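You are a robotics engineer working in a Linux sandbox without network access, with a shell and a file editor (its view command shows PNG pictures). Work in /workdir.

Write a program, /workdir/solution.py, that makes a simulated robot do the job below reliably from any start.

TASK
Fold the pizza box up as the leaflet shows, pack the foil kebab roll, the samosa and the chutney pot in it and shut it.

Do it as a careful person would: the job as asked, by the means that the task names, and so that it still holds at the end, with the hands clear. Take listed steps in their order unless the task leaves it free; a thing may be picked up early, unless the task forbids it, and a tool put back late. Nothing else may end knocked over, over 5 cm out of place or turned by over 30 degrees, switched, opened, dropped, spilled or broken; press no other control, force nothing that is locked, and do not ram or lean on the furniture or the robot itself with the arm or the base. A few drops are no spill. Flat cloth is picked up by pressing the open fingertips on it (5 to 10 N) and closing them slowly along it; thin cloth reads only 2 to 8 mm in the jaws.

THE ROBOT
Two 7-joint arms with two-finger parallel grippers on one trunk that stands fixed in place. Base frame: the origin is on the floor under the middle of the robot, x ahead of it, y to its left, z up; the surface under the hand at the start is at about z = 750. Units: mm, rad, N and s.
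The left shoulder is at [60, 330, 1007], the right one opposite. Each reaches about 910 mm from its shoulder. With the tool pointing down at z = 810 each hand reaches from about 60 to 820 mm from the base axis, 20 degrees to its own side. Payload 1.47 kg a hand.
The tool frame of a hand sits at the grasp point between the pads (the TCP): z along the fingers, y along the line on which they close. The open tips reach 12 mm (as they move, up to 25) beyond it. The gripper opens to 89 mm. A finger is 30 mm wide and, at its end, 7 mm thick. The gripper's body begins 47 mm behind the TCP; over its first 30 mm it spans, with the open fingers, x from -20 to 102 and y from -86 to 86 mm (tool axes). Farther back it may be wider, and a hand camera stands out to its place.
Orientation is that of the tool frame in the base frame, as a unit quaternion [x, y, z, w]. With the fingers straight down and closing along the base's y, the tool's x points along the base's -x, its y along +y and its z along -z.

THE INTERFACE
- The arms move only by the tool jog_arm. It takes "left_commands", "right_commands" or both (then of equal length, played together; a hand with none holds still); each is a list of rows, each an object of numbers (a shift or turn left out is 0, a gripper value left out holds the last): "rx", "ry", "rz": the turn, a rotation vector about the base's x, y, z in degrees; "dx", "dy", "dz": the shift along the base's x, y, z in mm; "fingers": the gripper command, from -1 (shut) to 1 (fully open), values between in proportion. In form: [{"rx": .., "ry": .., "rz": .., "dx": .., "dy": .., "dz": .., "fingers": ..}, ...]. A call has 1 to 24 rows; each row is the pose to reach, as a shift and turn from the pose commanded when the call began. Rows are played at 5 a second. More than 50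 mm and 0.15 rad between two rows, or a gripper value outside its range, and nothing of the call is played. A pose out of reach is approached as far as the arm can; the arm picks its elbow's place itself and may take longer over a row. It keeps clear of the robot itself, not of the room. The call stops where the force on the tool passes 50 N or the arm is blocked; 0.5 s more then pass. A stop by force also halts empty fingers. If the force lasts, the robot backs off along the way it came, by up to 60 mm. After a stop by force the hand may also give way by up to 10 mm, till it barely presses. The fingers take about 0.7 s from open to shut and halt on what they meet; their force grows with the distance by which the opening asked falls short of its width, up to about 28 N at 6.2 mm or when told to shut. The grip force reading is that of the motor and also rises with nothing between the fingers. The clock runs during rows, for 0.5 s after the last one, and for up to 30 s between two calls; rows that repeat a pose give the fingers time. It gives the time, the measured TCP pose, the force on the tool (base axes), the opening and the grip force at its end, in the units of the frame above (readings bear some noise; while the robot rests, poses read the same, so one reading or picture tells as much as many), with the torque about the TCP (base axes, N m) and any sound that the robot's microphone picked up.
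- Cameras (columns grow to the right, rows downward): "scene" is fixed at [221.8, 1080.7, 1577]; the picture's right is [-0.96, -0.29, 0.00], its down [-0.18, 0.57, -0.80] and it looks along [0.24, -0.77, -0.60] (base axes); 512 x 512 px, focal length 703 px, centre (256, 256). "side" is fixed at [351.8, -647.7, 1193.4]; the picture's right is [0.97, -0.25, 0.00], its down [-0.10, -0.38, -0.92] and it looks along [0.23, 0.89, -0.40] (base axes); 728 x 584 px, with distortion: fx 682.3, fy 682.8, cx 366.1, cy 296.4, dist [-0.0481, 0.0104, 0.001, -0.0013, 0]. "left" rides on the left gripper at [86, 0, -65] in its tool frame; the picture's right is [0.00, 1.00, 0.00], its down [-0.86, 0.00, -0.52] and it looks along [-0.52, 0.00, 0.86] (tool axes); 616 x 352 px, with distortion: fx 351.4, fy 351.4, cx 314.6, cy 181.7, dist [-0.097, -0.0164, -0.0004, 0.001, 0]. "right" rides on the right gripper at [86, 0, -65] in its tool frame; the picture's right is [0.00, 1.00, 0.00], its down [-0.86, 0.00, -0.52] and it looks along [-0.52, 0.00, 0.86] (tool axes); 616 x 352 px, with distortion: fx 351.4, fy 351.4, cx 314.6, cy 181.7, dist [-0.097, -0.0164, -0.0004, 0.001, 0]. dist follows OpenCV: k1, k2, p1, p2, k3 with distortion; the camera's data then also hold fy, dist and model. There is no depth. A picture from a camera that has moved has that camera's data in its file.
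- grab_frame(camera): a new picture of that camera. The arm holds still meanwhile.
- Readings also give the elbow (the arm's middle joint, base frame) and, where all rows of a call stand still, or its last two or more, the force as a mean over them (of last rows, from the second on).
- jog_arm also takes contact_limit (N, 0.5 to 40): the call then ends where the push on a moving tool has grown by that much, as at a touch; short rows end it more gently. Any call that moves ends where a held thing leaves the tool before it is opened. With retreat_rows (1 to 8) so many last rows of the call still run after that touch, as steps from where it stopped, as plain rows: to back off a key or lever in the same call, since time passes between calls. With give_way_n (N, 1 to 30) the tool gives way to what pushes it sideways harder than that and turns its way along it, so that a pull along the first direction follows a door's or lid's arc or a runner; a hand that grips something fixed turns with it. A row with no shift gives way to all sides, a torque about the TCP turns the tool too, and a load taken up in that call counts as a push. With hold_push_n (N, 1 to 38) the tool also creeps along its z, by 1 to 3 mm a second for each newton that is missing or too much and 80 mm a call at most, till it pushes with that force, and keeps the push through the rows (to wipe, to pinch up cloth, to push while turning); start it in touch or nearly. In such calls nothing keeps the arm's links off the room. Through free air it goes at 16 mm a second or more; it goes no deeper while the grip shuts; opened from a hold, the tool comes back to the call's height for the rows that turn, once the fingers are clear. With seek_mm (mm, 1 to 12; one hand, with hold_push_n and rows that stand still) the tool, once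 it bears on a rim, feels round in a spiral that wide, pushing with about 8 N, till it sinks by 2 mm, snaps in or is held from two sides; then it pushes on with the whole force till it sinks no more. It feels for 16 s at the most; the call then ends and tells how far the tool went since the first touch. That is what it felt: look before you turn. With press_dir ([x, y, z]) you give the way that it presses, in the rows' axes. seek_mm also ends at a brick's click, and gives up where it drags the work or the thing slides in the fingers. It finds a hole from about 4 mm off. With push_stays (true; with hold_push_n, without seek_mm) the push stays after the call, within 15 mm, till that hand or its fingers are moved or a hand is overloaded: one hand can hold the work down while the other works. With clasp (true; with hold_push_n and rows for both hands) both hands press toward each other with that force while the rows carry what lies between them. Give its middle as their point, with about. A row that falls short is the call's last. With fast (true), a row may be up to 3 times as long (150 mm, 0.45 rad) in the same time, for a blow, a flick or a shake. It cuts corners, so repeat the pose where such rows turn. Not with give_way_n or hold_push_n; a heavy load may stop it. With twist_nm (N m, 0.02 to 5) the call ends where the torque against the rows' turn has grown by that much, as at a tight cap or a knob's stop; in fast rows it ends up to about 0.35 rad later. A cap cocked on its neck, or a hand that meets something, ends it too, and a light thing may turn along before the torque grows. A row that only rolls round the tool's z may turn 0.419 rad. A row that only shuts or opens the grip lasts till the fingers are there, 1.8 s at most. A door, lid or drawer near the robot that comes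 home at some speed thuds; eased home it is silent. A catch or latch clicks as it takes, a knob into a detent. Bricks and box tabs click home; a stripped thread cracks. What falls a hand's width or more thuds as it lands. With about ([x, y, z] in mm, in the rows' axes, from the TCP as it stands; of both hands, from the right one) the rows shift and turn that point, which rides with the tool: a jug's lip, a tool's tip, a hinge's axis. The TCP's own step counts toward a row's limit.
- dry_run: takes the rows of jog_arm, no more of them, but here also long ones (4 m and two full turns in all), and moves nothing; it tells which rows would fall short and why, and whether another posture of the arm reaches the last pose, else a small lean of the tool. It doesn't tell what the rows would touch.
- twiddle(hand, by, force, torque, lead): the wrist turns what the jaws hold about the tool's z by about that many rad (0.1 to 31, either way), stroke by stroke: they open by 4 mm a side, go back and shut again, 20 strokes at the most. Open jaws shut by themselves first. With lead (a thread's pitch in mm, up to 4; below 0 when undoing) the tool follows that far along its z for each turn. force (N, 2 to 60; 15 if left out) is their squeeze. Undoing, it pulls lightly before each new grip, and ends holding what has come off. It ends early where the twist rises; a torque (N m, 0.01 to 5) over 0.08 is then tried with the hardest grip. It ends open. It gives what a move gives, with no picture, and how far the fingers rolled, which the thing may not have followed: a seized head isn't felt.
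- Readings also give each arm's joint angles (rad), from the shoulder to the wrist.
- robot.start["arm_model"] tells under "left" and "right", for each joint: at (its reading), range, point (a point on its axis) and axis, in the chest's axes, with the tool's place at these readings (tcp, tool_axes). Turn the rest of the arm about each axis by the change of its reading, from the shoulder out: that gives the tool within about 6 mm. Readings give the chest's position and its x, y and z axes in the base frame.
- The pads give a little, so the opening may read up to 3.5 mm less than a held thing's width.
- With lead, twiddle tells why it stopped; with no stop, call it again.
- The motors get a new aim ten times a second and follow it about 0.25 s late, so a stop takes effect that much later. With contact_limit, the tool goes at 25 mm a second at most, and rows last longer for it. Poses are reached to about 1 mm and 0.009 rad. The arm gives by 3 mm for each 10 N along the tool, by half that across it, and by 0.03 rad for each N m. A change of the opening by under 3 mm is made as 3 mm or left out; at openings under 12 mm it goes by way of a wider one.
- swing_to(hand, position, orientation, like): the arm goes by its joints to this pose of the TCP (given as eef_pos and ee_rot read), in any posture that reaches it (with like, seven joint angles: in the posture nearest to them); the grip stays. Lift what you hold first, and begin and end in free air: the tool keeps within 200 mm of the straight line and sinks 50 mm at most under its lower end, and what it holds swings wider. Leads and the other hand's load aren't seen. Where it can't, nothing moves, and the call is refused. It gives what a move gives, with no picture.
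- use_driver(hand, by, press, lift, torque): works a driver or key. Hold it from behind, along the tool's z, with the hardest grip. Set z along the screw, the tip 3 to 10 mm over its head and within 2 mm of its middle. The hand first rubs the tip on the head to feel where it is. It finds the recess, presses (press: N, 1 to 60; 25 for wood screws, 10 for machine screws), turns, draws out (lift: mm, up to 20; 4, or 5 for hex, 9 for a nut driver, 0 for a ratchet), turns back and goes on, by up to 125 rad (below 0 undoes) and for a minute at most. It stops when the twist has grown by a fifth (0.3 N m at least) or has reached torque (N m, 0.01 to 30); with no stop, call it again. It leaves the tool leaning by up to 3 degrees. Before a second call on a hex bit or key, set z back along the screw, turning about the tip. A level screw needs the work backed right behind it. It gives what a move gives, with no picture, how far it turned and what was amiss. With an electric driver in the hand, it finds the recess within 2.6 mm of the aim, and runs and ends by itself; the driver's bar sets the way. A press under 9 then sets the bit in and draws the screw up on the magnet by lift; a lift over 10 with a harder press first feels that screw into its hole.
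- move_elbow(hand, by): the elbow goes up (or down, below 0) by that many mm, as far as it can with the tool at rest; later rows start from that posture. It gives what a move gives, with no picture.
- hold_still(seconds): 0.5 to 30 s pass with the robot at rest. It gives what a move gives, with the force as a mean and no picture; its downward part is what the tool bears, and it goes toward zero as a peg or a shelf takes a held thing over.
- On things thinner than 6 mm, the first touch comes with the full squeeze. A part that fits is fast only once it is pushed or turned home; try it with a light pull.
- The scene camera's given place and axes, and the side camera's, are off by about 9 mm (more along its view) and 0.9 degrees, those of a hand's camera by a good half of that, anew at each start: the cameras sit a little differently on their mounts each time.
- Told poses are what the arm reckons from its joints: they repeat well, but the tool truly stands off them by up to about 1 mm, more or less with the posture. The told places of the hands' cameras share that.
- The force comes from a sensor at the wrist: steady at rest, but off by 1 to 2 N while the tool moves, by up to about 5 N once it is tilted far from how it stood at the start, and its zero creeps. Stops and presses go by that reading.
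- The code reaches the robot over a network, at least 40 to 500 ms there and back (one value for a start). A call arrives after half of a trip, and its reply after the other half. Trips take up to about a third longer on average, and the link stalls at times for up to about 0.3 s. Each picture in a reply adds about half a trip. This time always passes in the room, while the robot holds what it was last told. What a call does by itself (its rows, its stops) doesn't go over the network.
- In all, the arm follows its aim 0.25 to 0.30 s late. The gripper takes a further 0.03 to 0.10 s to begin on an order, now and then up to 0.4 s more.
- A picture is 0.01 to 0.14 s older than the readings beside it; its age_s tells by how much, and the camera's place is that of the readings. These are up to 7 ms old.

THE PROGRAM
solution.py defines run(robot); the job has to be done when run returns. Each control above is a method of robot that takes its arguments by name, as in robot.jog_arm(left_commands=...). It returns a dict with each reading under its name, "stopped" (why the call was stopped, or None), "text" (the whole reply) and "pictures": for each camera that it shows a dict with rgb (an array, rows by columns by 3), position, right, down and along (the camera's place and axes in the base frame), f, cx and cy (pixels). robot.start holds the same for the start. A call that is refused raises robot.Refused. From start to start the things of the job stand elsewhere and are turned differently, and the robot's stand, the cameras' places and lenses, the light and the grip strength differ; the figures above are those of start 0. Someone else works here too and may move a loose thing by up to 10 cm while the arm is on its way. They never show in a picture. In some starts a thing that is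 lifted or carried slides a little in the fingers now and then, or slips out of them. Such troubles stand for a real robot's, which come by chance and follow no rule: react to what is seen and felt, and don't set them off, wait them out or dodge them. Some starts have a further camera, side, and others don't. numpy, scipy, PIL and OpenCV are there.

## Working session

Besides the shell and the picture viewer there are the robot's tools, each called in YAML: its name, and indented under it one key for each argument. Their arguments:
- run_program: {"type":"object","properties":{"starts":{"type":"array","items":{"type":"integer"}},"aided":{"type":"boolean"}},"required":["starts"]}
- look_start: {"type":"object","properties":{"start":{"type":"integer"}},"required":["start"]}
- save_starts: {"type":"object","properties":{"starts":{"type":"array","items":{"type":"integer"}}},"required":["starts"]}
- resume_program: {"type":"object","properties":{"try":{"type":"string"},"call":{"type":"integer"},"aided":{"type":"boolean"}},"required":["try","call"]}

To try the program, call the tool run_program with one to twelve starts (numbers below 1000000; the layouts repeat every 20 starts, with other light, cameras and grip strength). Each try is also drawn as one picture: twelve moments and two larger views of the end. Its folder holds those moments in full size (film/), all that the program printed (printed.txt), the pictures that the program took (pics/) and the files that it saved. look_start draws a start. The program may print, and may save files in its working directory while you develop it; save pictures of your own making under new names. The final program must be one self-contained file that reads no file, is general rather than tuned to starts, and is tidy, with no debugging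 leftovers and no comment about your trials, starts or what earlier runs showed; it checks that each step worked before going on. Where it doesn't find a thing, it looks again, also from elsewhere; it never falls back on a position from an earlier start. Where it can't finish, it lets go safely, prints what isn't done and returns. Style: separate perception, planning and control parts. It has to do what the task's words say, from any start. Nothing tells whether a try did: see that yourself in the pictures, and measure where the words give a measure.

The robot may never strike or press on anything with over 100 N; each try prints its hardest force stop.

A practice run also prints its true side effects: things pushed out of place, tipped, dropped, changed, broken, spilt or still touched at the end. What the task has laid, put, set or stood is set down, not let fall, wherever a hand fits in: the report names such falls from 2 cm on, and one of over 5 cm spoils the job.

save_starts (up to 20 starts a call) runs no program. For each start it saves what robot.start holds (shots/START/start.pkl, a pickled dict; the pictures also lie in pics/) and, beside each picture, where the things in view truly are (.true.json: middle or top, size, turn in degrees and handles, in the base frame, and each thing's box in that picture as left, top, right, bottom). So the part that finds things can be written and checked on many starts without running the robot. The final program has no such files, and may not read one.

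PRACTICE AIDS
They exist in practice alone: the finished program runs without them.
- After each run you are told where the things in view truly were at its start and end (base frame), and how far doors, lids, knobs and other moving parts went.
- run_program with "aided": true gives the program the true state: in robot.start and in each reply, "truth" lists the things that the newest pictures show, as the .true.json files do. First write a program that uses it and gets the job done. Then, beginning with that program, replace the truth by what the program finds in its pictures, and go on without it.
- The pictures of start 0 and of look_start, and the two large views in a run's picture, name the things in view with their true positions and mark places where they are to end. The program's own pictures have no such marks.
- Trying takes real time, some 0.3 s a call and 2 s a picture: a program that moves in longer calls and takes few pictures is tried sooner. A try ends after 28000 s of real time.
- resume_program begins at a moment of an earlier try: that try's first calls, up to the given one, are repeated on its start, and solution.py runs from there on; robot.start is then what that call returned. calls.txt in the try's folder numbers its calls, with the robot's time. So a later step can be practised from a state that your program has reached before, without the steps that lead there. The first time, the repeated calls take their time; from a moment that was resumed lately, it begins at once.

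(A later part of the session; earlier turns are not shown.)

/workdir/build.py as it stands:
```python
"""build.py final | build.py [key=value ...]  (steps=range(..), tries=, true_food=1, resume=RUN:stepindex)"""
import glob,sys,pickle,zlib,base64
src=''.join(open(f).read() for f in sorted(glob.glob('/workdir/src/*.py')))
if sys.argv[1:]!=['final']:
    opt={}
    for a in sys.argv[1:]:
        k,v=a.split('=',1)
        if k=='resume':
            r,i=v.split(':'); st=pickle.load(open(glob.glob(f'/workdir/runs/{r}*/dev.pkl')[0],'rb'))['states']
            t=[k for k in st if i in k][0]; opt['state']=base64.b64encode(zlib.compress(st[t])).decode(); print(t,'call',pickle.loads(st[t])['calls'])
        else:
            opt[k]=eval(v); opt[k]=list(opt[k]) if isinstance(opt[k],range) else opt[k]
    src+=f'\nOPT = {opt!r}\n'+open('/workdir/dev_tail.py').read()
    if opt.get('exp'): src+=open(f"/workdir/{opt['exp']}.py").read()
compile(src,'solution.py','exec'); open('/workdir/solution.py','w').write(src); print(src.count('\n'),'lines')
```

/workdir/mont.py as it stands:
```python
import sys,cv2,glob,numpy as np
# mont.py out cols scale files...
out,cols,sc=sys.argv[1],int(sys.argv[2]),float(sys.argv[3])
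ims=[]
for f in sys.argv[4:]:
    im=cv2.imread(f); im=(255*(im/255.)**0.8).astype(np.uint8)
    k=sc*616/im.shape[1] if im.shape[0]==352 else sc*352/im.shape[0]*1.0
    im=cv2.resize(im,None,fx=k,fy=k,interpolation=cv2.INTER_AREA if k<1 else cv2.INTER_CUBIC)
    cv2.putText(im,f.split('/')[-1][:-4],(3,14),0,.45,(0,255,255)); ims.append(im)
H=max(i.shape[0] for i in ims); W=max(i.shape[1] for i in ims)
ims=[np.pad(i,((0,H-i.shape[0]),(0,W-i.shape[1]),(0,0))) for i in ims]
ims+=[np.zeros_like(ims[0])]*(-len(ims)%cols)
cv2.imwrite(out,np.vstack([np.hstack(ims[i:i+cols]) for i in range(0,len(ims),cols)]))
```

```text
truly, at the start (base frame, mm): pizza box middle [527.0, 47.0, 751.0], turned 20.0 degrees; foil kebab roll middle [748.0, -9.0, 764.0], turned 103.0 degrees; pizza box inside top [526.0, 48.0, 753.0], turned 20.0 degrees; samosa middle [692.0, 252.0, 764.0], turned -146.0 degrees; chutney pot middle [742.0, -125.0, 764.0], turned 102.0 degrees; pizza box back wall middle [484.0, 163.0, 751.0], turned to 0.0 degrees (shut 90.0, open 0.0); pizza box left back ear middle [374.0, 122.0, 751.0], turned to 0.0 degrees (shut 90.0, open 0.0); pizza box lid middle [444.0, 274.0, 751.0], turned to 0.0 degrees (shut 90.0, open 0.0); pizza box left lid wing middle [341.0, 240.0, 751.0], turned to 0.0 degrees (shut 90.0, open 0.0); pizza box left front ear middle [457.0, -109.0, 751.0], turned to -0.0 degrees (shut 90.0, open 0.0); toothpick holder middle [429.0, -261.0, 764.0], turned -46.0 degrees; holder cap middle [404.0, -284.0, 764.0], turned -49.0 degrees; pizza box right back ear middle [596.0, 202.0, 751.0], turned to 0.0 degrees (shut 90.0, open 0.0); pizza box left side middle [415.0, 6.0, 751.0], turned to 0.0 degrees (shut 90.0, open 0.0); pizza box right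 lid wing middle [544.0, 314.0, 751.0], turned to 0.0 degrees (shut 90.0, open 0.0); pizza box wall top middle [579.0, -97.0, 751.0], turned to -0.0 degrees (shut 90.0, open 0.0)
truly, at the end (base frame, mm): pizza box middle [466.0, -5.0, 751.0], turned 9.0 degrees; foil kebab roll middle [500.0, 21.0, 767.0], turned 99.0 degrees; pizza box inside top [466.0, -4.0, 753.0], turned 9.0 degrees; samosa middle [427.0, 29.0, 767.0], turned -143.0 degrees; chutney pot middle [436.0, -33.0, 767.0], turned -9.0 degrees; holder cap middle [404.0, -284.0, 764.0], turned -49.0 degrees; toothpick holder middle [429.0, -261.0, 764.0], turned -46.0 degrees; pizza box left front ear middle [419.0, -107.0, 778.0], turned to 89.6 degrees (shut 90.0, open 0.0); pizza box wall top middle [480.0, -98.0, 804.0], turned to 93.3 degrees (shut 90.0, open 0.0); curry plate middle [446.0, -417.0, 764.0], turned -50.0 degrees; pizza box front wall middle [481.0, -101.0, 778.0], turned to 89.5 degrees (shut 90.0, open 0.0); pizza box inner wall middle [480.0, -94.0, 778.0], turned to 85.9 degrees (shut 90.0, open 0.0); pizza box lid flap middle [478.0, -87.0, 777.0], turned to 99.9 degrees (shut 90.0, open 0.0); jug lid middle [632.0, -502.0, 970.0], turned 28.0 degrees; pizza box left side middle [375.0, -19.0, 778.0], turned to 89.7 degrees (shut 90.0, open 0.0); pizza box left lid wing middle [379.0, -17.0, 781.0], turned to 88.0 degrees (shut 90.0, open 0.0)
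truly, parts that move: pizza box back wall turns from 90 (shut) to 0 (open) degrees: 0 at the start, -0.1 to 90.5 on the way, 90.4 at the end; pizza box left back ear turns from 90 (shut) to 0 (open) degrees: 0 at the start, -75.3 to 153.2 on the way, 90 at the end; pizza box lid turns from 90 (shut) to 0 (open) degrees: 0 at the start, -1.3 to 91.4 on the way, 91.4 at the end; pizza box left lid wing turns from 90 (shut) to 0 (open) degrees: 0 at the start, 0 to 94 on the way, 88 at the end; pizza box left front ear turns from 90 (shut) to 0 (open) degrees: -0 at the start, -75.3 to 151.4 on the way, 89.6 at the end; pizza box right back ear turns from 90 (shut) to 0 (open) degrees: 0 at the start, -76.8 to 149.3 on the way, 90 at the end; pizza box left side turns from 90 (shut) to 0 (open) degrees: 0 at the start, 0 to 160.1 on the way, 89.7 at the end; pizza box right lid wing turns from 90 (shut) to 0 (open) degrees: 0 at the start, 0 to 96.1 on the way, 88 at the end
Setback in the step 'pack the samosa': stopped in row 5 (left hand): the force on the tool changed by as much as was asked; the commanded pose now lies on the row's line, as far along as the tool got
The box is packed and shut.

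start 134: the program ran to its end; ended at 1173 s after 594 calls; force stops 0; side effects: none; picture: runs/112_start134/film.png
truly, at the start (base frame, mm): pizza box middle [439.0, -134.0, 751.0], turned 19.0 degrees; foil kebab roll middle [678.0, -57.0, 764.0], turned -90.0 degrees; pizza box inside top [438.0, -133.0, 753.0], turned 19.0 degrees; samosa middle [635.0, 132.0, 764.0], turned 44.0 degrees; chutney pot middle [671.0, -293.0, 764.0], turned 99.0 degrees; pizza box lid middle [360.0, 94.0, 751.0], turned to 0.0 degrees (shut 90.0, open 0.0); pizza box right lid wing middle [461.0, 132.0, 751.0], turned to 0.0 degrees (shut 90.0, open 0.0); pizza box back wall middle [399.0, -18.0, 751.0], turned to -0.0 degrees (shut 90.0, open 0.0); pizza box left lid wing middle [257.0, 62.0, 751.0], turned to 0.0 degrees (shut 90.0, open 0.0); pizza box lid flap middle [323.0, 201.0, 751.0], turned to 0.0 degrees (shut 90.0, open 0.0); toothpick holder middle [379.0, -361.0, 764.0], turned -46.0 degrees; pizza box left front ear middle [367.0, -288.0, 751.0], turned to -0.0 degrees (shut 90.0, open 0.0); pizza box right back ear middle [511.0, 20.0, 751.0], turned to 0.0 degrees (shut 90.0, open 0.0); holder cap middle [354.0, -384.0, 764.0], turned -49.0 degrees; pizza box front wall middle [479.0, -251.0, 751.0], turned to -0.0 degrees (shut 90.0, open 0.0); pizza box left back ear middle [287.0, -57.0, 751.0], turned to 0.0 degrees (shut 90.0, open 0.0)
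truly, at the end (base frame, mm): pizza box middle [416.0, -47.0, 751.0], turned 9.0 degrees; foil kebab roll middle [450.0, -19.0, 767.0], turned -80.0 degrees; pizza box inside top [416.0, -45.0, 753.0], turned 9.0 degrees; samosa middle [371.0, -3.0, 767.0], turned 39.0 degrees; chutney pot middle [385.0, -77.0, 767.0], turned 79.0 degrees; pizza box wall top middle [432.0, -139.0, 804.0], turned to 93.5 degrees (shut 90.0, open 0.0); pizza box left front ear middle [370.0, -149.0, 778.0], turned to 89.6 degrees (shut 90.0, open 0.0); toothpick holder middle [379.0, -361.0, 764.0], turned -46.0 degrees; holder cap middle [354.0, -384.0, 764.0], turned -49.0 degrees; pizza box front wall middle [432.0, -142.0, 778.0], turned to 89.5 degrees (shut 90.0, open 0.0); pizza box inner wall middle [431.0, -135.0, 778.0], turned to 85.7 degrees (shut 90.0, open 0.0); pizza box lid flap middle [430.0, -128.0, 778.0], turned to 99.9 degrees (shut 90.0, open 0.0); pizza box left lid wing middle [330.0, -60.0, 781.0], turned to 88.0 degrees (shut 90.0, open 0.0); pizza box left side middle [326.0, -62.0, 778.0], turned to 89.9 degrees (shut 90.0, open 0.0); pizza box lid middle [416.0, -42.0, 802.0], turned to 91.2 degrees (shut 90.0, open 0.0); pizza box right front ear middle [493.0, -129.0, 778.0], turned to 89.6 degrees (shut 90.0, open 0.0)
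truly, parts that move: pizza box lid turns from 90 (shut) to 0 (open) degrees: 0 at the start, -1 to 91.2 on the way, 91.2 at the end; pizza box right lid wing turns from 90 (shut) to 0 (open) degrees: 0 at the start, 0 to 95.8 on the way, 88 at the end; pizza box back wall turns from 90 (shut) to 0 (open) degrees: -0 at the start, -0.1 to 90.5 on the way, 90.5 at the end; pizza box left lid wing turns from 90 (shut) to 0 (open) degrees: 0 at the start, -1.6 to 95.6 on the way, 88 at the end; pizza box lid flap turns from 90 (shut) to 0 (open) degrees: 0 at the start, 0 to 170.4 on the way, 99.9 at the end; pizza box left front ear turns from 90 (shut) to 0 (open) degrees: -0 at the start, -74.8 to 150.9 on the way, 89.6 at the end; pizza box right back ear turns from 90 (shut) to 0 (open) degrees: 0 at the start, -75.4 to 150.8 on the way, 90 at the end; pizza box front wall turns from 90 (shut) to 0 (open) degrees: -0 at the start, -0 to 90.5 on the way, 89.5 at the end
The box is packed and shut.

start 135: the program ran to its end; ended at 1123 s after 597 calls; force stops 0; side effects: none; picture: runs/112_start135/film.png
truly, at the start (base frame, mm): pizza box middle [506.0, 89.0, 751.0], turned 8.0 degrees; foil kebab roll middle [718.0, 14.0, 764.0], turned -97.0 degrees; pizza box inside top [505.0, 91.0, 753.0], turned 8.0 degrees; samosa middle [740.0, 167.0, 764.0], turned -163.0 degrees; chutney pot middle [685.0, -120.0, 764.0], turned -36.0 degrees; toothpick holder middle [429.0, -211.0, 764.0], turned -46.0 degrees; pizza box back wall middle [488.0, 211.0, 751.0], turned to 0.0 degrees (shut 90.0, open 0.0); holder cap middle [405.0, -234.0, 764.0], turned -49.0 degrees; pizza box left front ear middle [406.0, -49.0, 751.0], turned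 to -0.0 degrees (shut 90.0, open 0.0); pizza box lid middle [471.0, 328.0, 751.0], turned to 0.0 degrees (shut 90.0, open 0.0); pizza box inner wall middle [532.0, -92.0, 751.0], turned to -0.0 degrees (shut 90.0, open 0.0); pizza box left back ear middle [371.0, 193.0, 751.0], turned to 0.0 degrees (shut 90.0, open 0.0); pizza box wall top middle [528.0, -63.0, 751.0], turned to -0.0 degrees (shut 90.0, open 0.0); pizza box front wall middle [523.0, -33.0, 751.0], turned to -0.0 degrees (shut 90.0, open 0.0); pizza box right back ear middle [605.0, 227.0, 751.0], turned to 0.0 degrees (shut 90.0, open 0.0); pizza box left lid wing middle [364.0, 316.0, 751.0], turned to 0.0 degrees (shut 90.0, open 0.0)
truly, at the end (base frame, mm): pizza box middle [471.0, 1.0, 751.0], turned 13.0 degrees; foil kebab roll middle [503.0, 30.0, 767.0], turned -77.0 degrees; pizza box inside top [471.0, 3.0, 753.0], turned 13.0 degrees; samosa middle [426.0, 32.0, 767.0], turned 163.0 degrees; chutney pot middle [444.0, -29.0, 767.0], turned -114.0 degrees; holder cap middle [405.0, -234.0, 764.0], turned -49.0 degrees; toothpick holder middle [429.0, -211.0, 764.0], turned -46.0 degrees; curry plate middle [446.0, -367.0, 764.0], turned -50.0 degrees; pizza box left front ear middle [431.0, -104.0, 778.0], turned to 89.6 degrees (shut 90.0, open 0.0); jug lid middle [632.0, -452.0, 970.0], turned 28.0 degrees; pizza box wall top middle [492.0, -90.0, 804.0], turned to 93.6 degrees (shut 90.0, open 0.0); pizza box front wall middle [492.0, -93.0, 778.0], turned to 89.5 degrees (shut 90.0, open 0.0); pizza box inner wall middle [491.0, -86.0, 778.0], turned to 85.7 degrees (shut 90.0, open 0.0); pizza box lid flap middle [489.0, -79.0, 778.0], turned to 99.7 degrees (shut 90.0, open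 0.0); pizza box left lid wing middle [385.0, -16.0, 781.0], turned to 88.0 degrees (shut 90.0, open 0.0); pizza box left side middle [382.0, -19.0, 778.0], turned to 89.9 degrees (shut 90.0, open 0.0)
truly, parts that move: pizza box back wall turns from 90 (shut) to 0 (open) degrees: 0 at the start, -0.1 to 90.5 on the way, 90.5 at the end; pizza box left front ear turns from 90 (shut) to 0 (open) degrees: -0 at the start, -76.2 to 154.2 on the way, 89.6 at the end; pizza box lid turns from 90 (shut) to 0 (open) degrees: 0 at the start, -1.3 to 91.1 on the way, 91.1 at the end; pizza box inner wall turns from 90 (shut) to 0 (open) degrees: -0 at the start, -0 to 108.9 on the way, 85.7 at the end; pizza box left back ear turns from 90 (shut) to 0 (open) degrees: 0 at the start, -76.2 to 154.4 on the way, 90 at the end; pizza box wall top turns from 90 (shut) to 0 (open) degrees: -0 at the start, -0 to 98 on the way, 93.6 at the end; pizza box front wall turns from 90 (shut) to 0 (open) degrees: -0 at the start, -0 to 90.6 on the way, 89.5 at the end; pizza box right back ear turns from 90 (shut) to 0 (open) degrees: 0 at the start, -76.3 to 153.9 on the way, 90 at the end
The box is packed and shut.
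```

```bash
cd /workdir
for s in 128 133 130; do echo == $s; awk '{printf "%s:%s ", $1, substr($4,1,1)}' runs/112_start$s/calls.txt | cut -c2100- | fold -w 220; echo; ls runs/112_start$s/pics | grep png | tail -46 | sed 's/.png//; s/_left/l/; s/_right/r/' | tr '\n' ' '; echo; done
```

```text
== 128
 369:j 370:j 371:j 372:j 373:j 374:j 375:j 376:j 377:j 378:j 379:j 380:j 381:j 382:j 383:j 384:j 385:j 386:h 387:j 388:j 389:j 390:j 391:j 392:j 393:g 394:j 395:s 396:s 397:s 398:s 399:g 400:j 401:j 402:j 403:j 404:j 405
:g 406:j 407:j 408:j 409:j 410:j 411:j 412:j 413:j 414:j 415:j 416:j 417:j 418:j 419:j 420:j 421:j 422:j 423:j 424:j 425:j 426:g 427:j 428:s 429:s 430:s 431:s 432:g 433:j 434:j 435:j 436:j 437:g 438:j 439:j 440:j 441:j 4
42:j 443:h 444:j 445:j 446:j 447:j 448:j 449:j 450:g 451:j 452:s 453:s 454:g 455:j 456:j 457:j 458:j 459:j 460:j 461:j 462:j 463:j 464:g 465:s 466:g 467:j 468:g 469:j 470:j 471:j 472:j 473:s 474:j 475:s 476:s 477:g 478:g
 479:s 480:s 481:g 482:g 483:s 484:s 485:g 486:g 487:s 488:s 489:g 490:j 491:g 492:j 493:j 494:j 495:j 496:j 497:j 498:j 499:j 500:g 501:j 502:j 503:j 504:j 505:j 506:j 507:j 508:j 509:j 510:j 511:j 512:j 513:j 514:s 515
:g 516:s 517:g 518:j 519:g 520:j 521:j 522:j 523:j 524:j 525:j 526:j 527:j 528:j 529:g 530:j 531:j 532:j 533:j 534:j 535:j 536:j 537:j 538:j 539:j 540:j 541:j 542:j 543:s 544:g 545:s 546:s 547:g 548:j 549:g 550:j 551:j 5
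52:j 553:j 554:j 555:j 556:j 557:j 558:g 559:j 560:j 561:j 562:j 563:j 564:j 565:j 566:j 567:j 568:j 569:j 570:j 571:j 572:s 573:s 574:g 575:s 576:s 577:s 578:j 579:g 580:g 581:j 582:j 583:j 584:j 585:g 586:g 587:j 588:g
 589:g 590:j 591:g 592:g 593:j 594:j 595:j 596:j 597:j 598:s 599:s 600:g 601:j 602:j 603:j 604:j 605:j 606:j 607:j 608:j 609:j 610:j 611:j 612:h 613:j 614:j 615:g 616:s 

358l 369l 373l 378l 399l 406l 411l 441l 448l 454l 476l 482l 488l 501l 505l 516l 518l 520l 529l 530r 533l 534r 538l 539r 542l 544l 553r 568l 570l 573l 583r 598l 601r 603r 613l 629l 634l 635r 641l 642r 644l 645r 647l 648r 656l 671l 
== 133
 369:j 370:j 371:j 372:j 373:j 374:j 375:j 376:j 377:j 378:j 379:j 380:j 381:j 382:j 383:j 384:j 385:j 386:j 387:j 388:j 389:j 390:h 391:j 392:j 393:j 394:j 395:j 396:j 397:g 398:j 399:s 400:s 401:s 402:s 403:g 404:j 405
:j 406:j 407:j 408:j 409:g 410:j 411:j 412:j 413:j 414:j 415:j 416:j 417:j 418:j 419:j 420:j 421:j 422:j 423:j 424:j 425:j 426:j 427:j 428:j 429:j 430:g 431:j 432:s 433:s 434:s 435:s 436:g 437:j 438:j 439:j 440:j 441:g 4
42:j 443:j 444:j 445:j 446:j 447:h 448:j 449:j 450:j 451:j 452:j 453:j 454:g 455:j 456:s 457:s 458:g 459:j 460:j 461:j 462:j 463:j 464:j 465:j 466:j 467:j 468:g 469:s 470:g 471:j 472:g 473:j 474:j 475:j 476:j 477:j 478:j
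 479:j 480:j 481:g 482:j 483:j 484:j 485:j 486:j 487:j 488:j 489:j 490:j 491:j 492:j 493:j 494:j 495:s 496:g 497:s 498:g 499:j 500:s 501:g 502:j 503:g 504:j 505:j 506:j 507:j 508:s 509:j 510:s 511:s 512:g 513:g 514:s 515
:s 516:g 517:g 518:s 519:s 520:g 521:g 522:s 523:s 524:g 525:j 526:g 527:j 528:j 529:j 530:j 531:j 532:j 533:j 534:j 535:j 536:j 537:g 538:j 539:j 540:j 541:j 542:j 543:j 544:j 545:j 546:j 547:j 548:j 549:j 550:j 551:s 5
52:g 553:s 554:s 555:g 556:j 557:g 558:j 559:j 560:j 561:j 562:j 563:j 564:j 565:j 566:g 567:j 568:j 569:j 570:j 571:j 572:j 573:j 574:j 575:j 576:j 577:j 578:j 579:j 580:s 581:s 582:g 583:s 584:g 585:j 586:j 587:j 588:j
 589:j 590:j 591:j 592:j 593:j 594:g 595:s 596:s 597:s 598:j 599:g 600:g 601:j 602:j 603:j 604:j 605:g 606:g 607:j 608:g 609:g 610:j 611:g 612:g 613:j 614:j 615:j 616:j 617:j 618:s 619:s 620:g 621:j 622:j 623:j 624:j 625
:j 626:j 627:j 628:j 629:j 630:j 631:j 632:h 633:j 634:j 635:g 636:s 

386l 407l 413l 418l 449l 455l 461l 483l 490l 495l 508l 513l 523l 525l 527l 536r 552l 554l 557l 559l 568l 569r 573l 574r 577l 578r 581l 583l 594r 610l 613r 615r 624l 641l 643l 653l 658l 659r 664l 665r 668l 669r 671l 672r 680l 695l 
== 130
 369:j 370:j 371:j 372:j 373:j 374:j 375:j 376:j 377:j 378:j 379:j 380:j 381:j 382:j 383:j 384:j 385:j 386:j 387:j 388:j 389:j 390:h 391:j 392:j 393:j 394:j 395:j 396:j 397:g 398:j 399:s 400:s 401:s 402:s 403:g 404:j 405
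:j 406:j 407:j 408:j 409:j 410:g 411:j 412:j 413:j 414:j 415:j 416:j 417:j 418:j 419:j 420:j 421:j 422:j 423:j 424:j 425:j 426:s 427:s 428:j 429:s 430:s 431:g 432:g 433:s 434:s 435:g 436:g 437:s 438:s 439:g 440:g 441:s 4
42:s 443:s 444:s 445:g 446:j 447:j 448:j 449:j 450:j 451:j 452:g 453:j 454:j 455:j 456:j 457:j 458:j 459:j 460:j 461:j 462:j 463:j 464:j 465:j 466:j 467:s 468:s 469:j 470:s 471:s 472:g 473:g 474:s 475:s 476:g 477:g 478:s
 479:s 480:g 481:g 482:s 483:s 484:g 485:j 486:j 487:j 488:j 489:j 490:j 491:j 492:j 493:j 494:g 495:s 496:s 497:s 498:g 499:j 500:j 501:j 502:j 503:j 504:j 505:g 506:j 507:j 508:j 509:j 510:j 511:j 512:j 513:j 514:j 515
:j 516:j 517:j 518:j 519:j 520:j 521:j 522:j 523:j 524:j 525:j 526:g 527:j 528:s 529:s 530:s 531:s 532:g 533:j 534:j 535:j 536:j 537:g 538:j 539:j 540:j 541:j 542:j 543:h 544:j 545:j 546:j 547:j 548:j 549:j 550:g 551:j 5
52:s 553:s 554:g 555:j 556:j 557:j 558:j 559:j 560:j 561:j 562:j 563:j 564:g 565:s 566:g 567:j 568:g 569:j 570:j 571:j 572:j 573:j 574:h 575:j 576:j 577:j 578:j 579:g 580:j 581:j 582:j 583:j 584:j 585:j 586:j 587:j 588:j
 589:j 590:j 591:s 592:g 593:s 594:g 595:j 596:g 597:j 598:j 599:j 600:j 601:j 602:j 603:j 604:j 605:j 606:g 607:j 608:j 609:j 610:j 611:j 612:j 613:j 614:j 615:j 616:j 617:j 618:j 619:j 620:s 621:g 622:s 623:s 624:g 625
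:j 626:g 627:j 628:j 629:j 630:j 631:j 632:j 633:j 634:j 635:g 636:j 637:j 638:j 639:j 640:j 641:j 642:j 643:j 644:j 645:j 646:j 647:j 648:j 649:s 650:s 651:g 652:s 653:s 654:s 655:j 656:g 657:g 658:j 659:j 660:j 661:j 6
62:g 663:g 664:j 665:g 666:g 667:j 668:g 669:g 670:j 671:j 672:j 673:j 674:j 675:s 676:s 677:g 678:j 679:j 680:j 681:j 682:j 683:j 684:j 685:j 686:j 687:j 688:j 689:h 690:j 691:j 692:g 693:s 

480l 481r 485l 486r 489l 490r 495l 503l 523l 524r 528l 529r 532l 533r 536l 546l 551l 558l 580l 586l 591l 605l 609l 619l 621l 623l 634r 648l 650l 652l 662r 677l 681r 683r 692l 708l 713l 714r 720l 721r 723l 724r 726l 727r 735l 750l 
```

```bash
cd /workdir && P=runs/112_start128/pics; Q=runs/112_start133/pics; R=runs/112_start130/pics; python3 mont.py /tmp/m.png 4 0.62 $P/518_left.png $P/520_left.png $P/542_left.png $P/544_left.png $Q/557_left.png $Q/559_left.png $Q/581_left.png $Q/583_left.png $R/503_left.png $R/536_left.png $R/558_left.png $R/580_left.png
```

```text
(no output)
```

View /tmp/m.png

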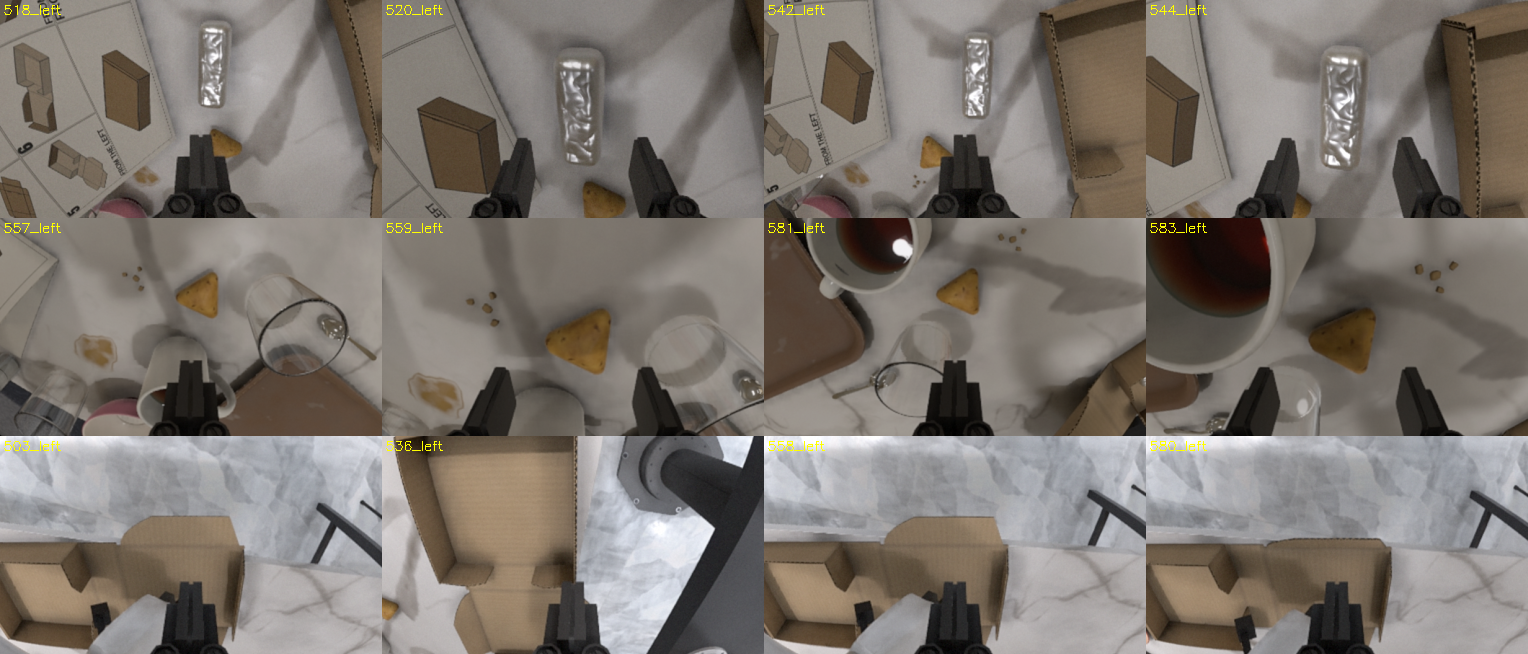

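```bash
cd /workdir && python3 build.py tries=4 && cat src/40_planning.py | sed -n '/^class Planner/,$p'
```

```text
2236 lines
class Planner:
    """Chooses where on the table the box is worked on, and how the foods are gripped."""

    # The least distances between the middles of the two arms' links: upper arm (0), forearm (1), wrist (2).
    APART = {(0, 2): 184, (2, 0): 184, (1, 2): 128, (2, 1): 128, (2, 2): 98}

    def __init__(self, arms, table, shunned=()):
        self.arms, self.table = arms, table
        self.shunned = shunned      # places of the box at which an arm did not get to its work

    def free(self, points):
        return self.table.chart.read(self.table.to_things, points)

    def stretch(self, hand, position, axes):
        """The cost of a tool pose at the edge of the arm's reach or close to an arm's foot."""
        away = position - 247 * axes[:, 2] - self.arms[hand].shoulder
        axial = away @ axes[:, 2]
        wrist = np.hypot(axial, np.sqrt((away ** 2).sum(-1) - axial ** 2) - 76)
        cost = over(wrist, 580, 40) + over(wrist, 625, 4) + over(-wrist, -210, 20)
        for part, arm in itertools.product((vec(110, 0, -76), vec(0, 0, -150)), self.arms.values()):
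            cost += over(-np.linalg.norm((position + axes @ part - arm.shoulder)[..., :2], axis=-1), -165, 20)
        return cost

    def card_cost(self, box, shifts=NO_SHIFT):
        """The cost of the box, moved by each of the shifts, touching things or leaving the table."""
        points = box.cloud()[::3]
        free = self.free(points[points[:, 2] < TABLE + 60] + shifts[:, None]).min(1)
        nearest = box.at(PANELS["base"].corners)[:, 0].min() + shifts[:, 0]
        return over(-free, -18, 7) + over(-free, -6, 1) + over(self.table.edge + 12, nearest, 5)

    def place_cost(self, box, work, shifts=NO_SHIFT):
        """The cost of doing the work with the box moved by each of the shifts, but for the arms' postures."""
        cost = self.card_cost(box, shifts) + (box.yaw / 30) ** 2 + over(box.x + shifts[:, 0], self.table.edge + 110, 50)
        for place in self.shunned:
            cost += over(-np.linalg.norm(box.origin + shifts - place.origin, axis=1), -45, 12)
        reach, crowd, overhang = [], [], [0 * cost]
        for spot in itertools.chain(*work):
            position, axes = spot.pose(box)
            reach.append(self.stretch(spot.hand, position + shifts, axes))
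            if spot.tip[2] < 45:
                crowd.append(over(-self.free(position + 24 * axes[:, 2] + shifts), -38, 8))
                camera = position + axes @ vec(92, 0, -62) + shifts
                overhang.append(over(-self.table.chart.read(self.table.to_clutter, camera), -80, 80))
        return cost + np.max(reach, 0) + np.max(crowd + [0 * cost], 0) + np.sum(overhang, 0)

    def pair_cost(self, box, pair):
        """The cost of both hands at their spots at once: joints near their ends, arms near each other."""
        arms = [self.arms[spot.hand] for spot in pair]
        postures = [arm.posture(*spot.pose(box)) for arm, spot in zip(arms, pair)]
        if any(joints is None for joints in postures):
            return 30
        first, second = map(Arm.links, arms, postures)
        apart = min(cdist(first[a], second[b]).min() - least for (a, b), least in self.APART.items())
        return over(-apart, 0, 5) + over(-min(map(Arm.room, arms, postures)), -0.3, 0.1)

    def cost(self, box, work):
        return self.place_cost(box, work)[0] + max(self.pair_cost(box, pair) for pair in work)

    def place(self, box, work):
        """The box at the best place for some work; where it is, if that is nearly as good."""
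        shifts, yaws = block(self.table.edge + np.arange(100, 220, 8), np.arange(-260, 300, 8), [0]), range(0, 25, 4)
        places = np.vstack([shifts + (0, 0, yaw) for yaw in yaws])
        bounds = np.hstack([self.place_cost(replace(box, x=0, y=0, yaw=yaw), work, shifts) for yaw in yaws])
        best, least = box, self.cost(box, work) - 0.6
        for _ in range(30):
            if bounds.min() >= least:
                break
            place = places[bounds.argmin()]
            moved = Box(*place, box.folds)
            cost = self.cost(moved, work)
            if cost < least:
                best, least = moved, cost
            bounds[np.linalg.norm((places - place) * [1, 1, 5], axis=1) < 22] = np.inf
        return best

    def first_fold(self, box):
        """The side that is best folded where the blank lies, and the hands for it; after a mishap, the next best."""
        folds = sorted((side_fold(side, hand) for side in HANDS for hand in HANDS),
                       key=lambda fold: self.cost(box, fold.pairs()) + 1.5 * (fold.name == "right side"))
        return folds[len(self.shunned) % len(folds)]

    def route(self, box, goal):
        """Places of the box on a way to the goal that keeps it clear of the things."""
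        start, end = vec(box.x, box.y, box.yaw), vec(goal.x, goal.y, goal.yaw)

        def way(via):
            return [Box(*place, box.folds) for a, b in ((start, via), (via, end)) for place in np.linspace(a, b, 6)[1:]]

        def cost(via):
            near = sum(self.card_cost(place)[0] for place in way(via))
            return near + 0.02 * (norm((via - start) * [1, 1, 4]) + norm((end - via) * [1, 1, 4]))

        vias = [start + (end - start) * shares + aside
                for shares in block((0, 0.5, 1), (0, 0.5, 1), (0, 0.5, 1)) for aside in (0, 40 * Y)]
        return way(min(vias, key=cost))

    def grip_cost(self, grip, gap, obstacles, lift=0.0):
        position, axes = grip.pose(gap, lift)
        points = position + hand_points(gap) @ axes.T
        clearance = obstacles.query(points, distance_upper_bound=20)[0].min()
        clutter = self.table.chart.read(self.table.to_clutter, points).min()
        return (self.stretch(grip.hand, position, axes) / 3 + over(-clearance, -12, 4) + over(-clutter, -25, 20)
                + (axes[2, 1] / 0.22) ** 2 + (axes[2, 0] / 0.6) ** 2)

    def joint_cost(self, hand, poses):
        """The cost of joints near their ends as an arm goes from pose to pose without a change of posture."""
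        arm = self.arms[hand]
        postures = [arm.posture(*poses[0])]
        for pose in poses[1:]:
            postures.append(None if postures[-1] is None else arm.solve(*pose, postures[0][2]))
        if postures[-1] is None or np.abs(np.diff(postures, axis=0)).max() > 2.6:
            return 30
        return over(-min(map(arm.room, postures)), -0.35, 0.15)

    def grips(self, food, lean_step=4):
        """The ways to grip a food, with the hand upright or leaning toward the robot."""
        for hand, heading in itertools.product(HANDS, food.yaw + np.arange(0, 360, food.kind.grip_step)):
            across = turn(UP, heading)[:, 1]
            spread = (food.outline() - food.centre) @ across
            point = food.centre + across * (spread.min() + spread.max()) / 2
            yield Grip(hand, point, pointing_down(heading))
            ways = X, food.centre - self.arms[hand].shoulder
            for lean, way in itertools.product(range(lean_step, 33, lean_step), ways):
                yield Grip(hand, point, turn(np.cross(way, UP), lean) @ pointing_down(heading))

    def berth(self, kind, box, others):
        """The food's own place in the box, or the nearest one that the others leave free."""
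        shifts = block(np.arange(-80, 81, 5), np.arange(-80, 81, 5), [0])
        places = [Food(kind, box.at(vec(*kind.berth, CARD) + shift), box.yaw + 90) for shift in shifts]
        taken = cKDTree(np.vstack([box.points("rim", ["base"])["base"], *(other.cloud() for other in others)])[:, :2])

        def cost(place):
            room = taken.query(place.spine()[:, :2])[0].min() - kind.width / 2
            return over(-room, -14, 4) + norm(box.local(place.centre)[:2] - kind.berth) / 25

        return min((place for place in places if place.lies_in(box)), key=cost).centre

    def carriage(self, take, put, box):
        """The points over which a food is carried round the raised lid, and how high."""
        cloud = box.cloud()

        def height(way):
            path = np.vstack([np.linspace(a, b, 16) for a, b in zip(way, way[1:])])
            return cloud[cKDTree(path[:, :2]).query(cloud[:, :2])[0] < 60, 2].max() - TABLE + 18

        beside = [box.at((x, box.local(put.point)[1], 0)) for x in (-185, 185)]
        ways = [(take.point, via, put.point) for via in ((take.point + put.point) / 2, *beside)]
        way = min(ways, key=lambda way: height(way) + 0.05 * (norm(way[1] - way[0]) + norm(way[2] - way[1])))
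        return [replace(take, point=way[0]), replace(take, point=way[1]), put], max(height(way), WALL + 21)

    def transfer(self, food, box, others, like=None):
        """The grip with which to take a food, and the one in which that sets it down in the box."""
        kind, obstacles = food.kind, solid(box, others)

        def take_cost(grip):
            changed = like is not None and (grip.hand != like.hand or norm(turn_between(grip.axes, like.axes)) > 0.28)
            return self.grip_cost(grip, kind.wide, obstacles) + 2 * changed

        takes = sorted(((take_cost(grip), grip) for grip in self.grips(food)), key=lambda pair: pair[0])
        turns = wrap(box.yaw + 90 - food.yaw + np.arange(0, 360, 180 if kind.period == 180 else 30))
        berth = self.berth(kind, box, others)
        plans = []
        for (cost, take), angle in itertools.product(takes[:80], turns[np.abs(turns) <= 120]):
            spin = turn(UP, angle)
            put = Grip(take.hand, berth + spin @ (take.point - food.centre), spin @ take.axes)
            plans.append((cost + self.grip_cost(put, kind.width + 12, obstacles) + (angle / 110) ** 2, take, put))
        best, least = None, 30
        for cost, take, put in sorted(plans, key=lambda plan: plan[0]):
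            if cost >= least:
                break
            cost += self.joint_cost(take.hand, [take.hover(kind.wide), take.pose(kind.wide),
                                                put.pose(kind.width, WALL + 21), put.pose(kind.width)])
            if cost < least:
                best, least = (take, put), cost
        if best is None:
            raise Setback(f"there is no way to grip the {kind.name}")
        return best

    def slide(self, food, box, others, anyway):
        """For a food that is hard to grip, or anyway: a fingertip's hold on its top, and a shift to more room."""
        obstacles = solid(box, others)

        def ease(place):
            return min(self.grip_cost(grip, food.kind.wide, obstacles) for grip in self.grips(place, 8))

        def room(place):
            spine = place.spine() + 15 * UP
            nearest = np.minimum(obstacles.query(spine)[0], self.table.chart.read(self.table.to_clutter, spine))
            return nearest.min() - food.kind.width / 2

        best, least = None, np.inf if anyway else ease(food) - 2.5
        for length, heading in itertools.product((20, 35, 50), range(0, 360, 30)):
            shift = length * turn(UP, heading)[:, 0]
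            way = [replace(food, centre=food.centre + shift * k) for k in np.linspace(0.2, 1, 5)]
            if least > length / 50 and min(map(room, way)) > min(room(food) - 1, 8):
                cost = ease(way[-1]) + length / 50
                if cost < least:
                    best, least = shift, cost
        if best is None:
            return None

        def press_cost(grip):
            ends = [grip, replace(grip, point=grip.point + best)]
            return (max(self.grip_cost(end, 0, obstacles, FOOD_HEIGHT) for end in ends)
                    + self.joint_cost(grip.hand, [grip.hover(0), *(end.pose(0, FOOD_HEIGHT) for end in ends)]))

        return min((replace(grip, point=food.centre) for grip in self.grips(food, 8)), key=press_cost), best
```

run_program:
  starts: [130,133]
  aided: true

```text
start 130: the program ran to its end; ended at 1086 s after 654 calls; force stops 0; side effects: none; picture: runs/113_start130/film.png
truly, at the start (base frame, mm): pizza box middle [530.0, 84.0, 751.0], turned 1.0 degrees; foil kebab roll middle [787.0, 88.0, 764.0], turned -109.0 degrees; pizza box inside top [530.0, 86.0, 753.0], turned 1.0 degrees; samosa middle [753.0, 244.0, 764.0], turned 109.0 degrees; chutney pot middle [777.0, -84.0, 764.0], turned -47.0 degrees; pizza box left front ear middle [415.0, -41.0, 751.0], turned to -0.0 degrees (shut 90.0, open 0.0); pizza box left lid wing middle [418.0, 327.0, 751.0], turned to 0.0 degrees (shut 90.0, open 0.0); pizza box left back ear middle [410.0, 204.0, 751.0], turned to 0.0 degrees (shut 90.0, open 0.0); toothpick holder middle [479.0, -211.0, 764.0], turned -46.0 degrees; holder cap middle [454.0, -234.0, 764.0], turned -49.0 degrees; pizza box inner wall middle [534.0, -98.0, 751.0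], turned to -0.0 degrees (shut 90.0, open 0.0); pizza box wall top middle [533.0, -69.0, 751.0], turned to -0.0 degrees (shut 90.0, open 0.0); pizza box front wall middle [533.0, -39.0, 751.0], turned to -0.0 degrees (shut 90.0, open 0.0); pizza box left side middle [412.0, 82.0, 751.0], turned to 0.0 degrees (shut 90.0, open 0.0); pizza box lid middle [526.0, 325.0, 751.0], turned to 0.0 degrees (shut 90.0, open 0.0); pizza box back wall middle [528.0, 207.0, 751.0], turned to 0.0 degrees (shut 90.0, open 0.0)
truly, at the end (base frame, mm): pizza box middle [534.0, 99.0, 751.0], turned 20.0 degrees; foil kebab roll middle [562.0, 134.0, 767.0], turned -71.0 degrees; pizza box inside top [533.0, 101.0, 753.0], turned 20.0 degrees; samosa middle [483.0, 125.0, 767.0], turned 171.0 degrees; chutney pot middle [508.0, 65.0, 767.0], turned -56.0 degrees; holder cap middle [454.0, -234.0, 764.0], turned -49.0 degrees; toothpick holder middle [479.0, -211.0, 764.0], turned -46.0 degrees; pizza box left back ear middle [443.0, 165.0, 778.0], turned to 90.0 degrees (shut 90.0, open 0.0); curry plate middle [496.0, -367.0, 764.0], turned -50.0 degrees; pizza box back wall middle [500.0, 189.0, 778.0], turned to 90.5 degrees (shut 90.0, open 0.0); pizza box right back ear middle [560.0, 208.0, 778.0], turned to 90.0 degrees (shut 90.0, open 0.0); jug lid middle [682.0, -452.0, 970.0], turned 28.0 degrees; pizza box lid middle [532.0, 103.0, 802.0], turned to 91.2 degrees (shut 90.0, open 0.0); pizza box left lid wing middle [451.0, 70.0, 781.0], turned to 88.0 degrees (shut 90.0, open 0.0); pizza box left side middle [448.0, 67.0, 778.0], turned to 89.8 degrees (shut 90.0, open 0.0); pizza box left front ear middle [507.0, -10.0, 778.0], turned to 89.6 degrees (shut 90.0, open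 0.0)
truly, parts that move: pizza box left front ear turns from 90 (shut) to 0 (open) degrees: -0 at the start, -75.1 to 152 on the way, 89.6 at the end; pizza box left lid wing turns from 90 (shut) to 0 (open) degrees: 0 at the start, -1.7 to 94.6 on the way, 88 at the end; pizza box left back ear turns from 90 (shut) to 0 (open) degrees: 0 at the start, -75.1 to 151.5 on the way, 90 at the end; pizza box inner wall turns from 90 (shut) to 0 (open) degrees: -0 at the start, -0 to 109 on the way, 85.8 at the end; pizza box wall top turns from 90 (shut) to 0 (open) degrees: -0 at the start, -0 to 97.8 on the way, 93.5 at the end; pizza box front wall turns from 90 (shut) to 0 (open) degrees: -0 at the start, -0.1 to 90.6 on the way, 89.5 at the end; pizza box left side turns from 90 (shut) to 0 (open) degrees: 0 at the start, 0 to 160 on the way, 89.8 at the end; pizza box lid turns from 90 (shut) to 0 (open) degrees: 0 at the start, -1.2 to 91.2 on the way, 91.2 at the end
Setback in the step 'fold the lid's left wing up': the finger slipped off the flap's end
The box is packed and shut.

start 133: the program ran to its end; ended at 1108 s after 593 calls; force stops 0; side effects: none; picture: runs/113_start133/film.png
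truly, at the start (base frame, mm): pizza box middle [527.0, 47.0, 751.0], turned 20.0 degrees; foil kebab roll middle [748.0, -9.0, 764.0], turned 103.0 degrees; pizza box inside top [526.0, 48.0, 753.0], turned 20.0 degrees; samosa middle [692.0, 252.0, 764.0], turned -146.0 degrees; chutney pot middle [742.0, -125.0, 764.0], turned 102.0 degrees; pizza box back wall middle [484.0, 163.0, 751.0], turned to 0.0 degrees (shut 90.0, open 0.0); pizza box left back ear middle [374.0, 122.0, 751.0], turned to 0.0 degrees (shut 90.0, open 0.0); pizza box lid middle [444.0, 274.0, 751.0], turned to 0.0 degrees (shut 90.0, open 0.0); pizza box left lid wing middle [341.0, 240.0, 751.0], turned to 0.0 degrees (shut 90.0, open 0.0); pizza box left front ear middle [457.0, -109.0, 751.0], turned to -0.0 degrees (shut 90.0, open 0.0); toothpick holder middle [429.0, -261.0, 764.0], turned -46.0 degrees; holder cap middle [404.0, -284.0, 764.0], turned -49.0 degrees; pizza box right back ear middle [596.0, 202.0, 751.0], turned to 0.0 degrees (shut 90.0, open 0.0); pizza box left side middle [415.0, 6.0, 751.0], turned to 0.0 degrees (shut 90.0, open 0.0); pizza box right lid wing middle [544.0, 314.0, 751.0], turned to 0.0 degrees (shut 90.0, open 0.0); pizza box wall top middle [579.0, -97.0, 751.0], turned to -0.0 degrees (shut 90.0, open 0.0)
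truly, at the end (base frame, mm): pizza box middle [483.0, 33.0, 751.0], turned 20.0 degrees; foil kebab roll middle [511.0, 66.0, 767.0], turned 110.0 degrees; pizza box inside top [483.0, 35.0, 753.0], turned 20.0 degrees; samosa middle [436.0, 58.0, 767.0], turned 171.0 degrees; chutney pot middle [459.0, 0.0, 767.0], turned 92.0 degrees; holder cap middle [404.0, -284.0, 764.0], turned -49.0 degrees; toothpick holder middle [429.0, -261.0, 764.0], turned -46.0 degrees; curry plate middle [446.0, -417.0, 764.0], turned -50.0 degrees; pizza box left front ear middle [457.0, -76.0, 778.0], turned to 89.6 degrees (shut 90.0, open 0.0); pizza box back wall middle [450.0, 124.0, 778.0], turned to 90.5 degrees (shut 90.0, open 0.0); pizza box left back ear middle [393.0, 99.0, 778.0], turned to 90.0 degrees (shut 90.0, open 0.0); jug lid middle [632.0, -502.0, 970.0], turned 28.0 degrees; pizza box wall top middle [516.0, -54.0, 804.0], turned to 93.6 degrees (shut 90.0, open 0.0); pizza box right back ear middle [509.0, 142.0, 778.0], turned to 90.0 degrees (shut 90.0, open 0.0); pizza box left side middle [397.0, 2.0, 778.0], turned to 89.9 degrees (shut 90.0, open 0.0); pizza box left lid wing middle [400.0, 5.0, 781.0], turned to 88.0 degrees (shut 90.0, open 0.0)
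truly, parts that move: pizza box back wall turns from 90 (shut) to 0 (open) degrees: 0 at the start, -0.2 to 90.5 on the way, 90.5 at the end; pizza box left back ear turns from 90 (shut) to 0 (open) degrees: 0 at the start, -75.3 to 152 on the way, 90 at the end; pizza box lid turns from 90 (shut) to 0 (open) degrees: 0 at the start, -1.3 to 91.3 on the way, 91.3 at the end; pizza box left lid wing turns from 90 (shut) to 0 (open) degrees: 0 at the start, 0 to 94.6 on the way, 88 at the end; pizza box left front ear turns from 90 (shut) to 0 (open) degrees: -0 at the start, -75.3 to 151.2 on the way, 89.6 at the end; pizza box right back ear turns from 90 (shut) to 0 (open) degrees: 0 at the start, -76.5 to 148.8 on the way, 90 at the end; pizza box left side turns from 90 (shut) to 0 (open) degrees: 0 at the start, 0 to 160.1 on the way, 89.9 at the end; pizza box right lid wing turns from 90 (shut) to 0 (open) degrees: 0 at the start, 0 to 98 on the way, 88 at the end
The box is packed and shut.
```

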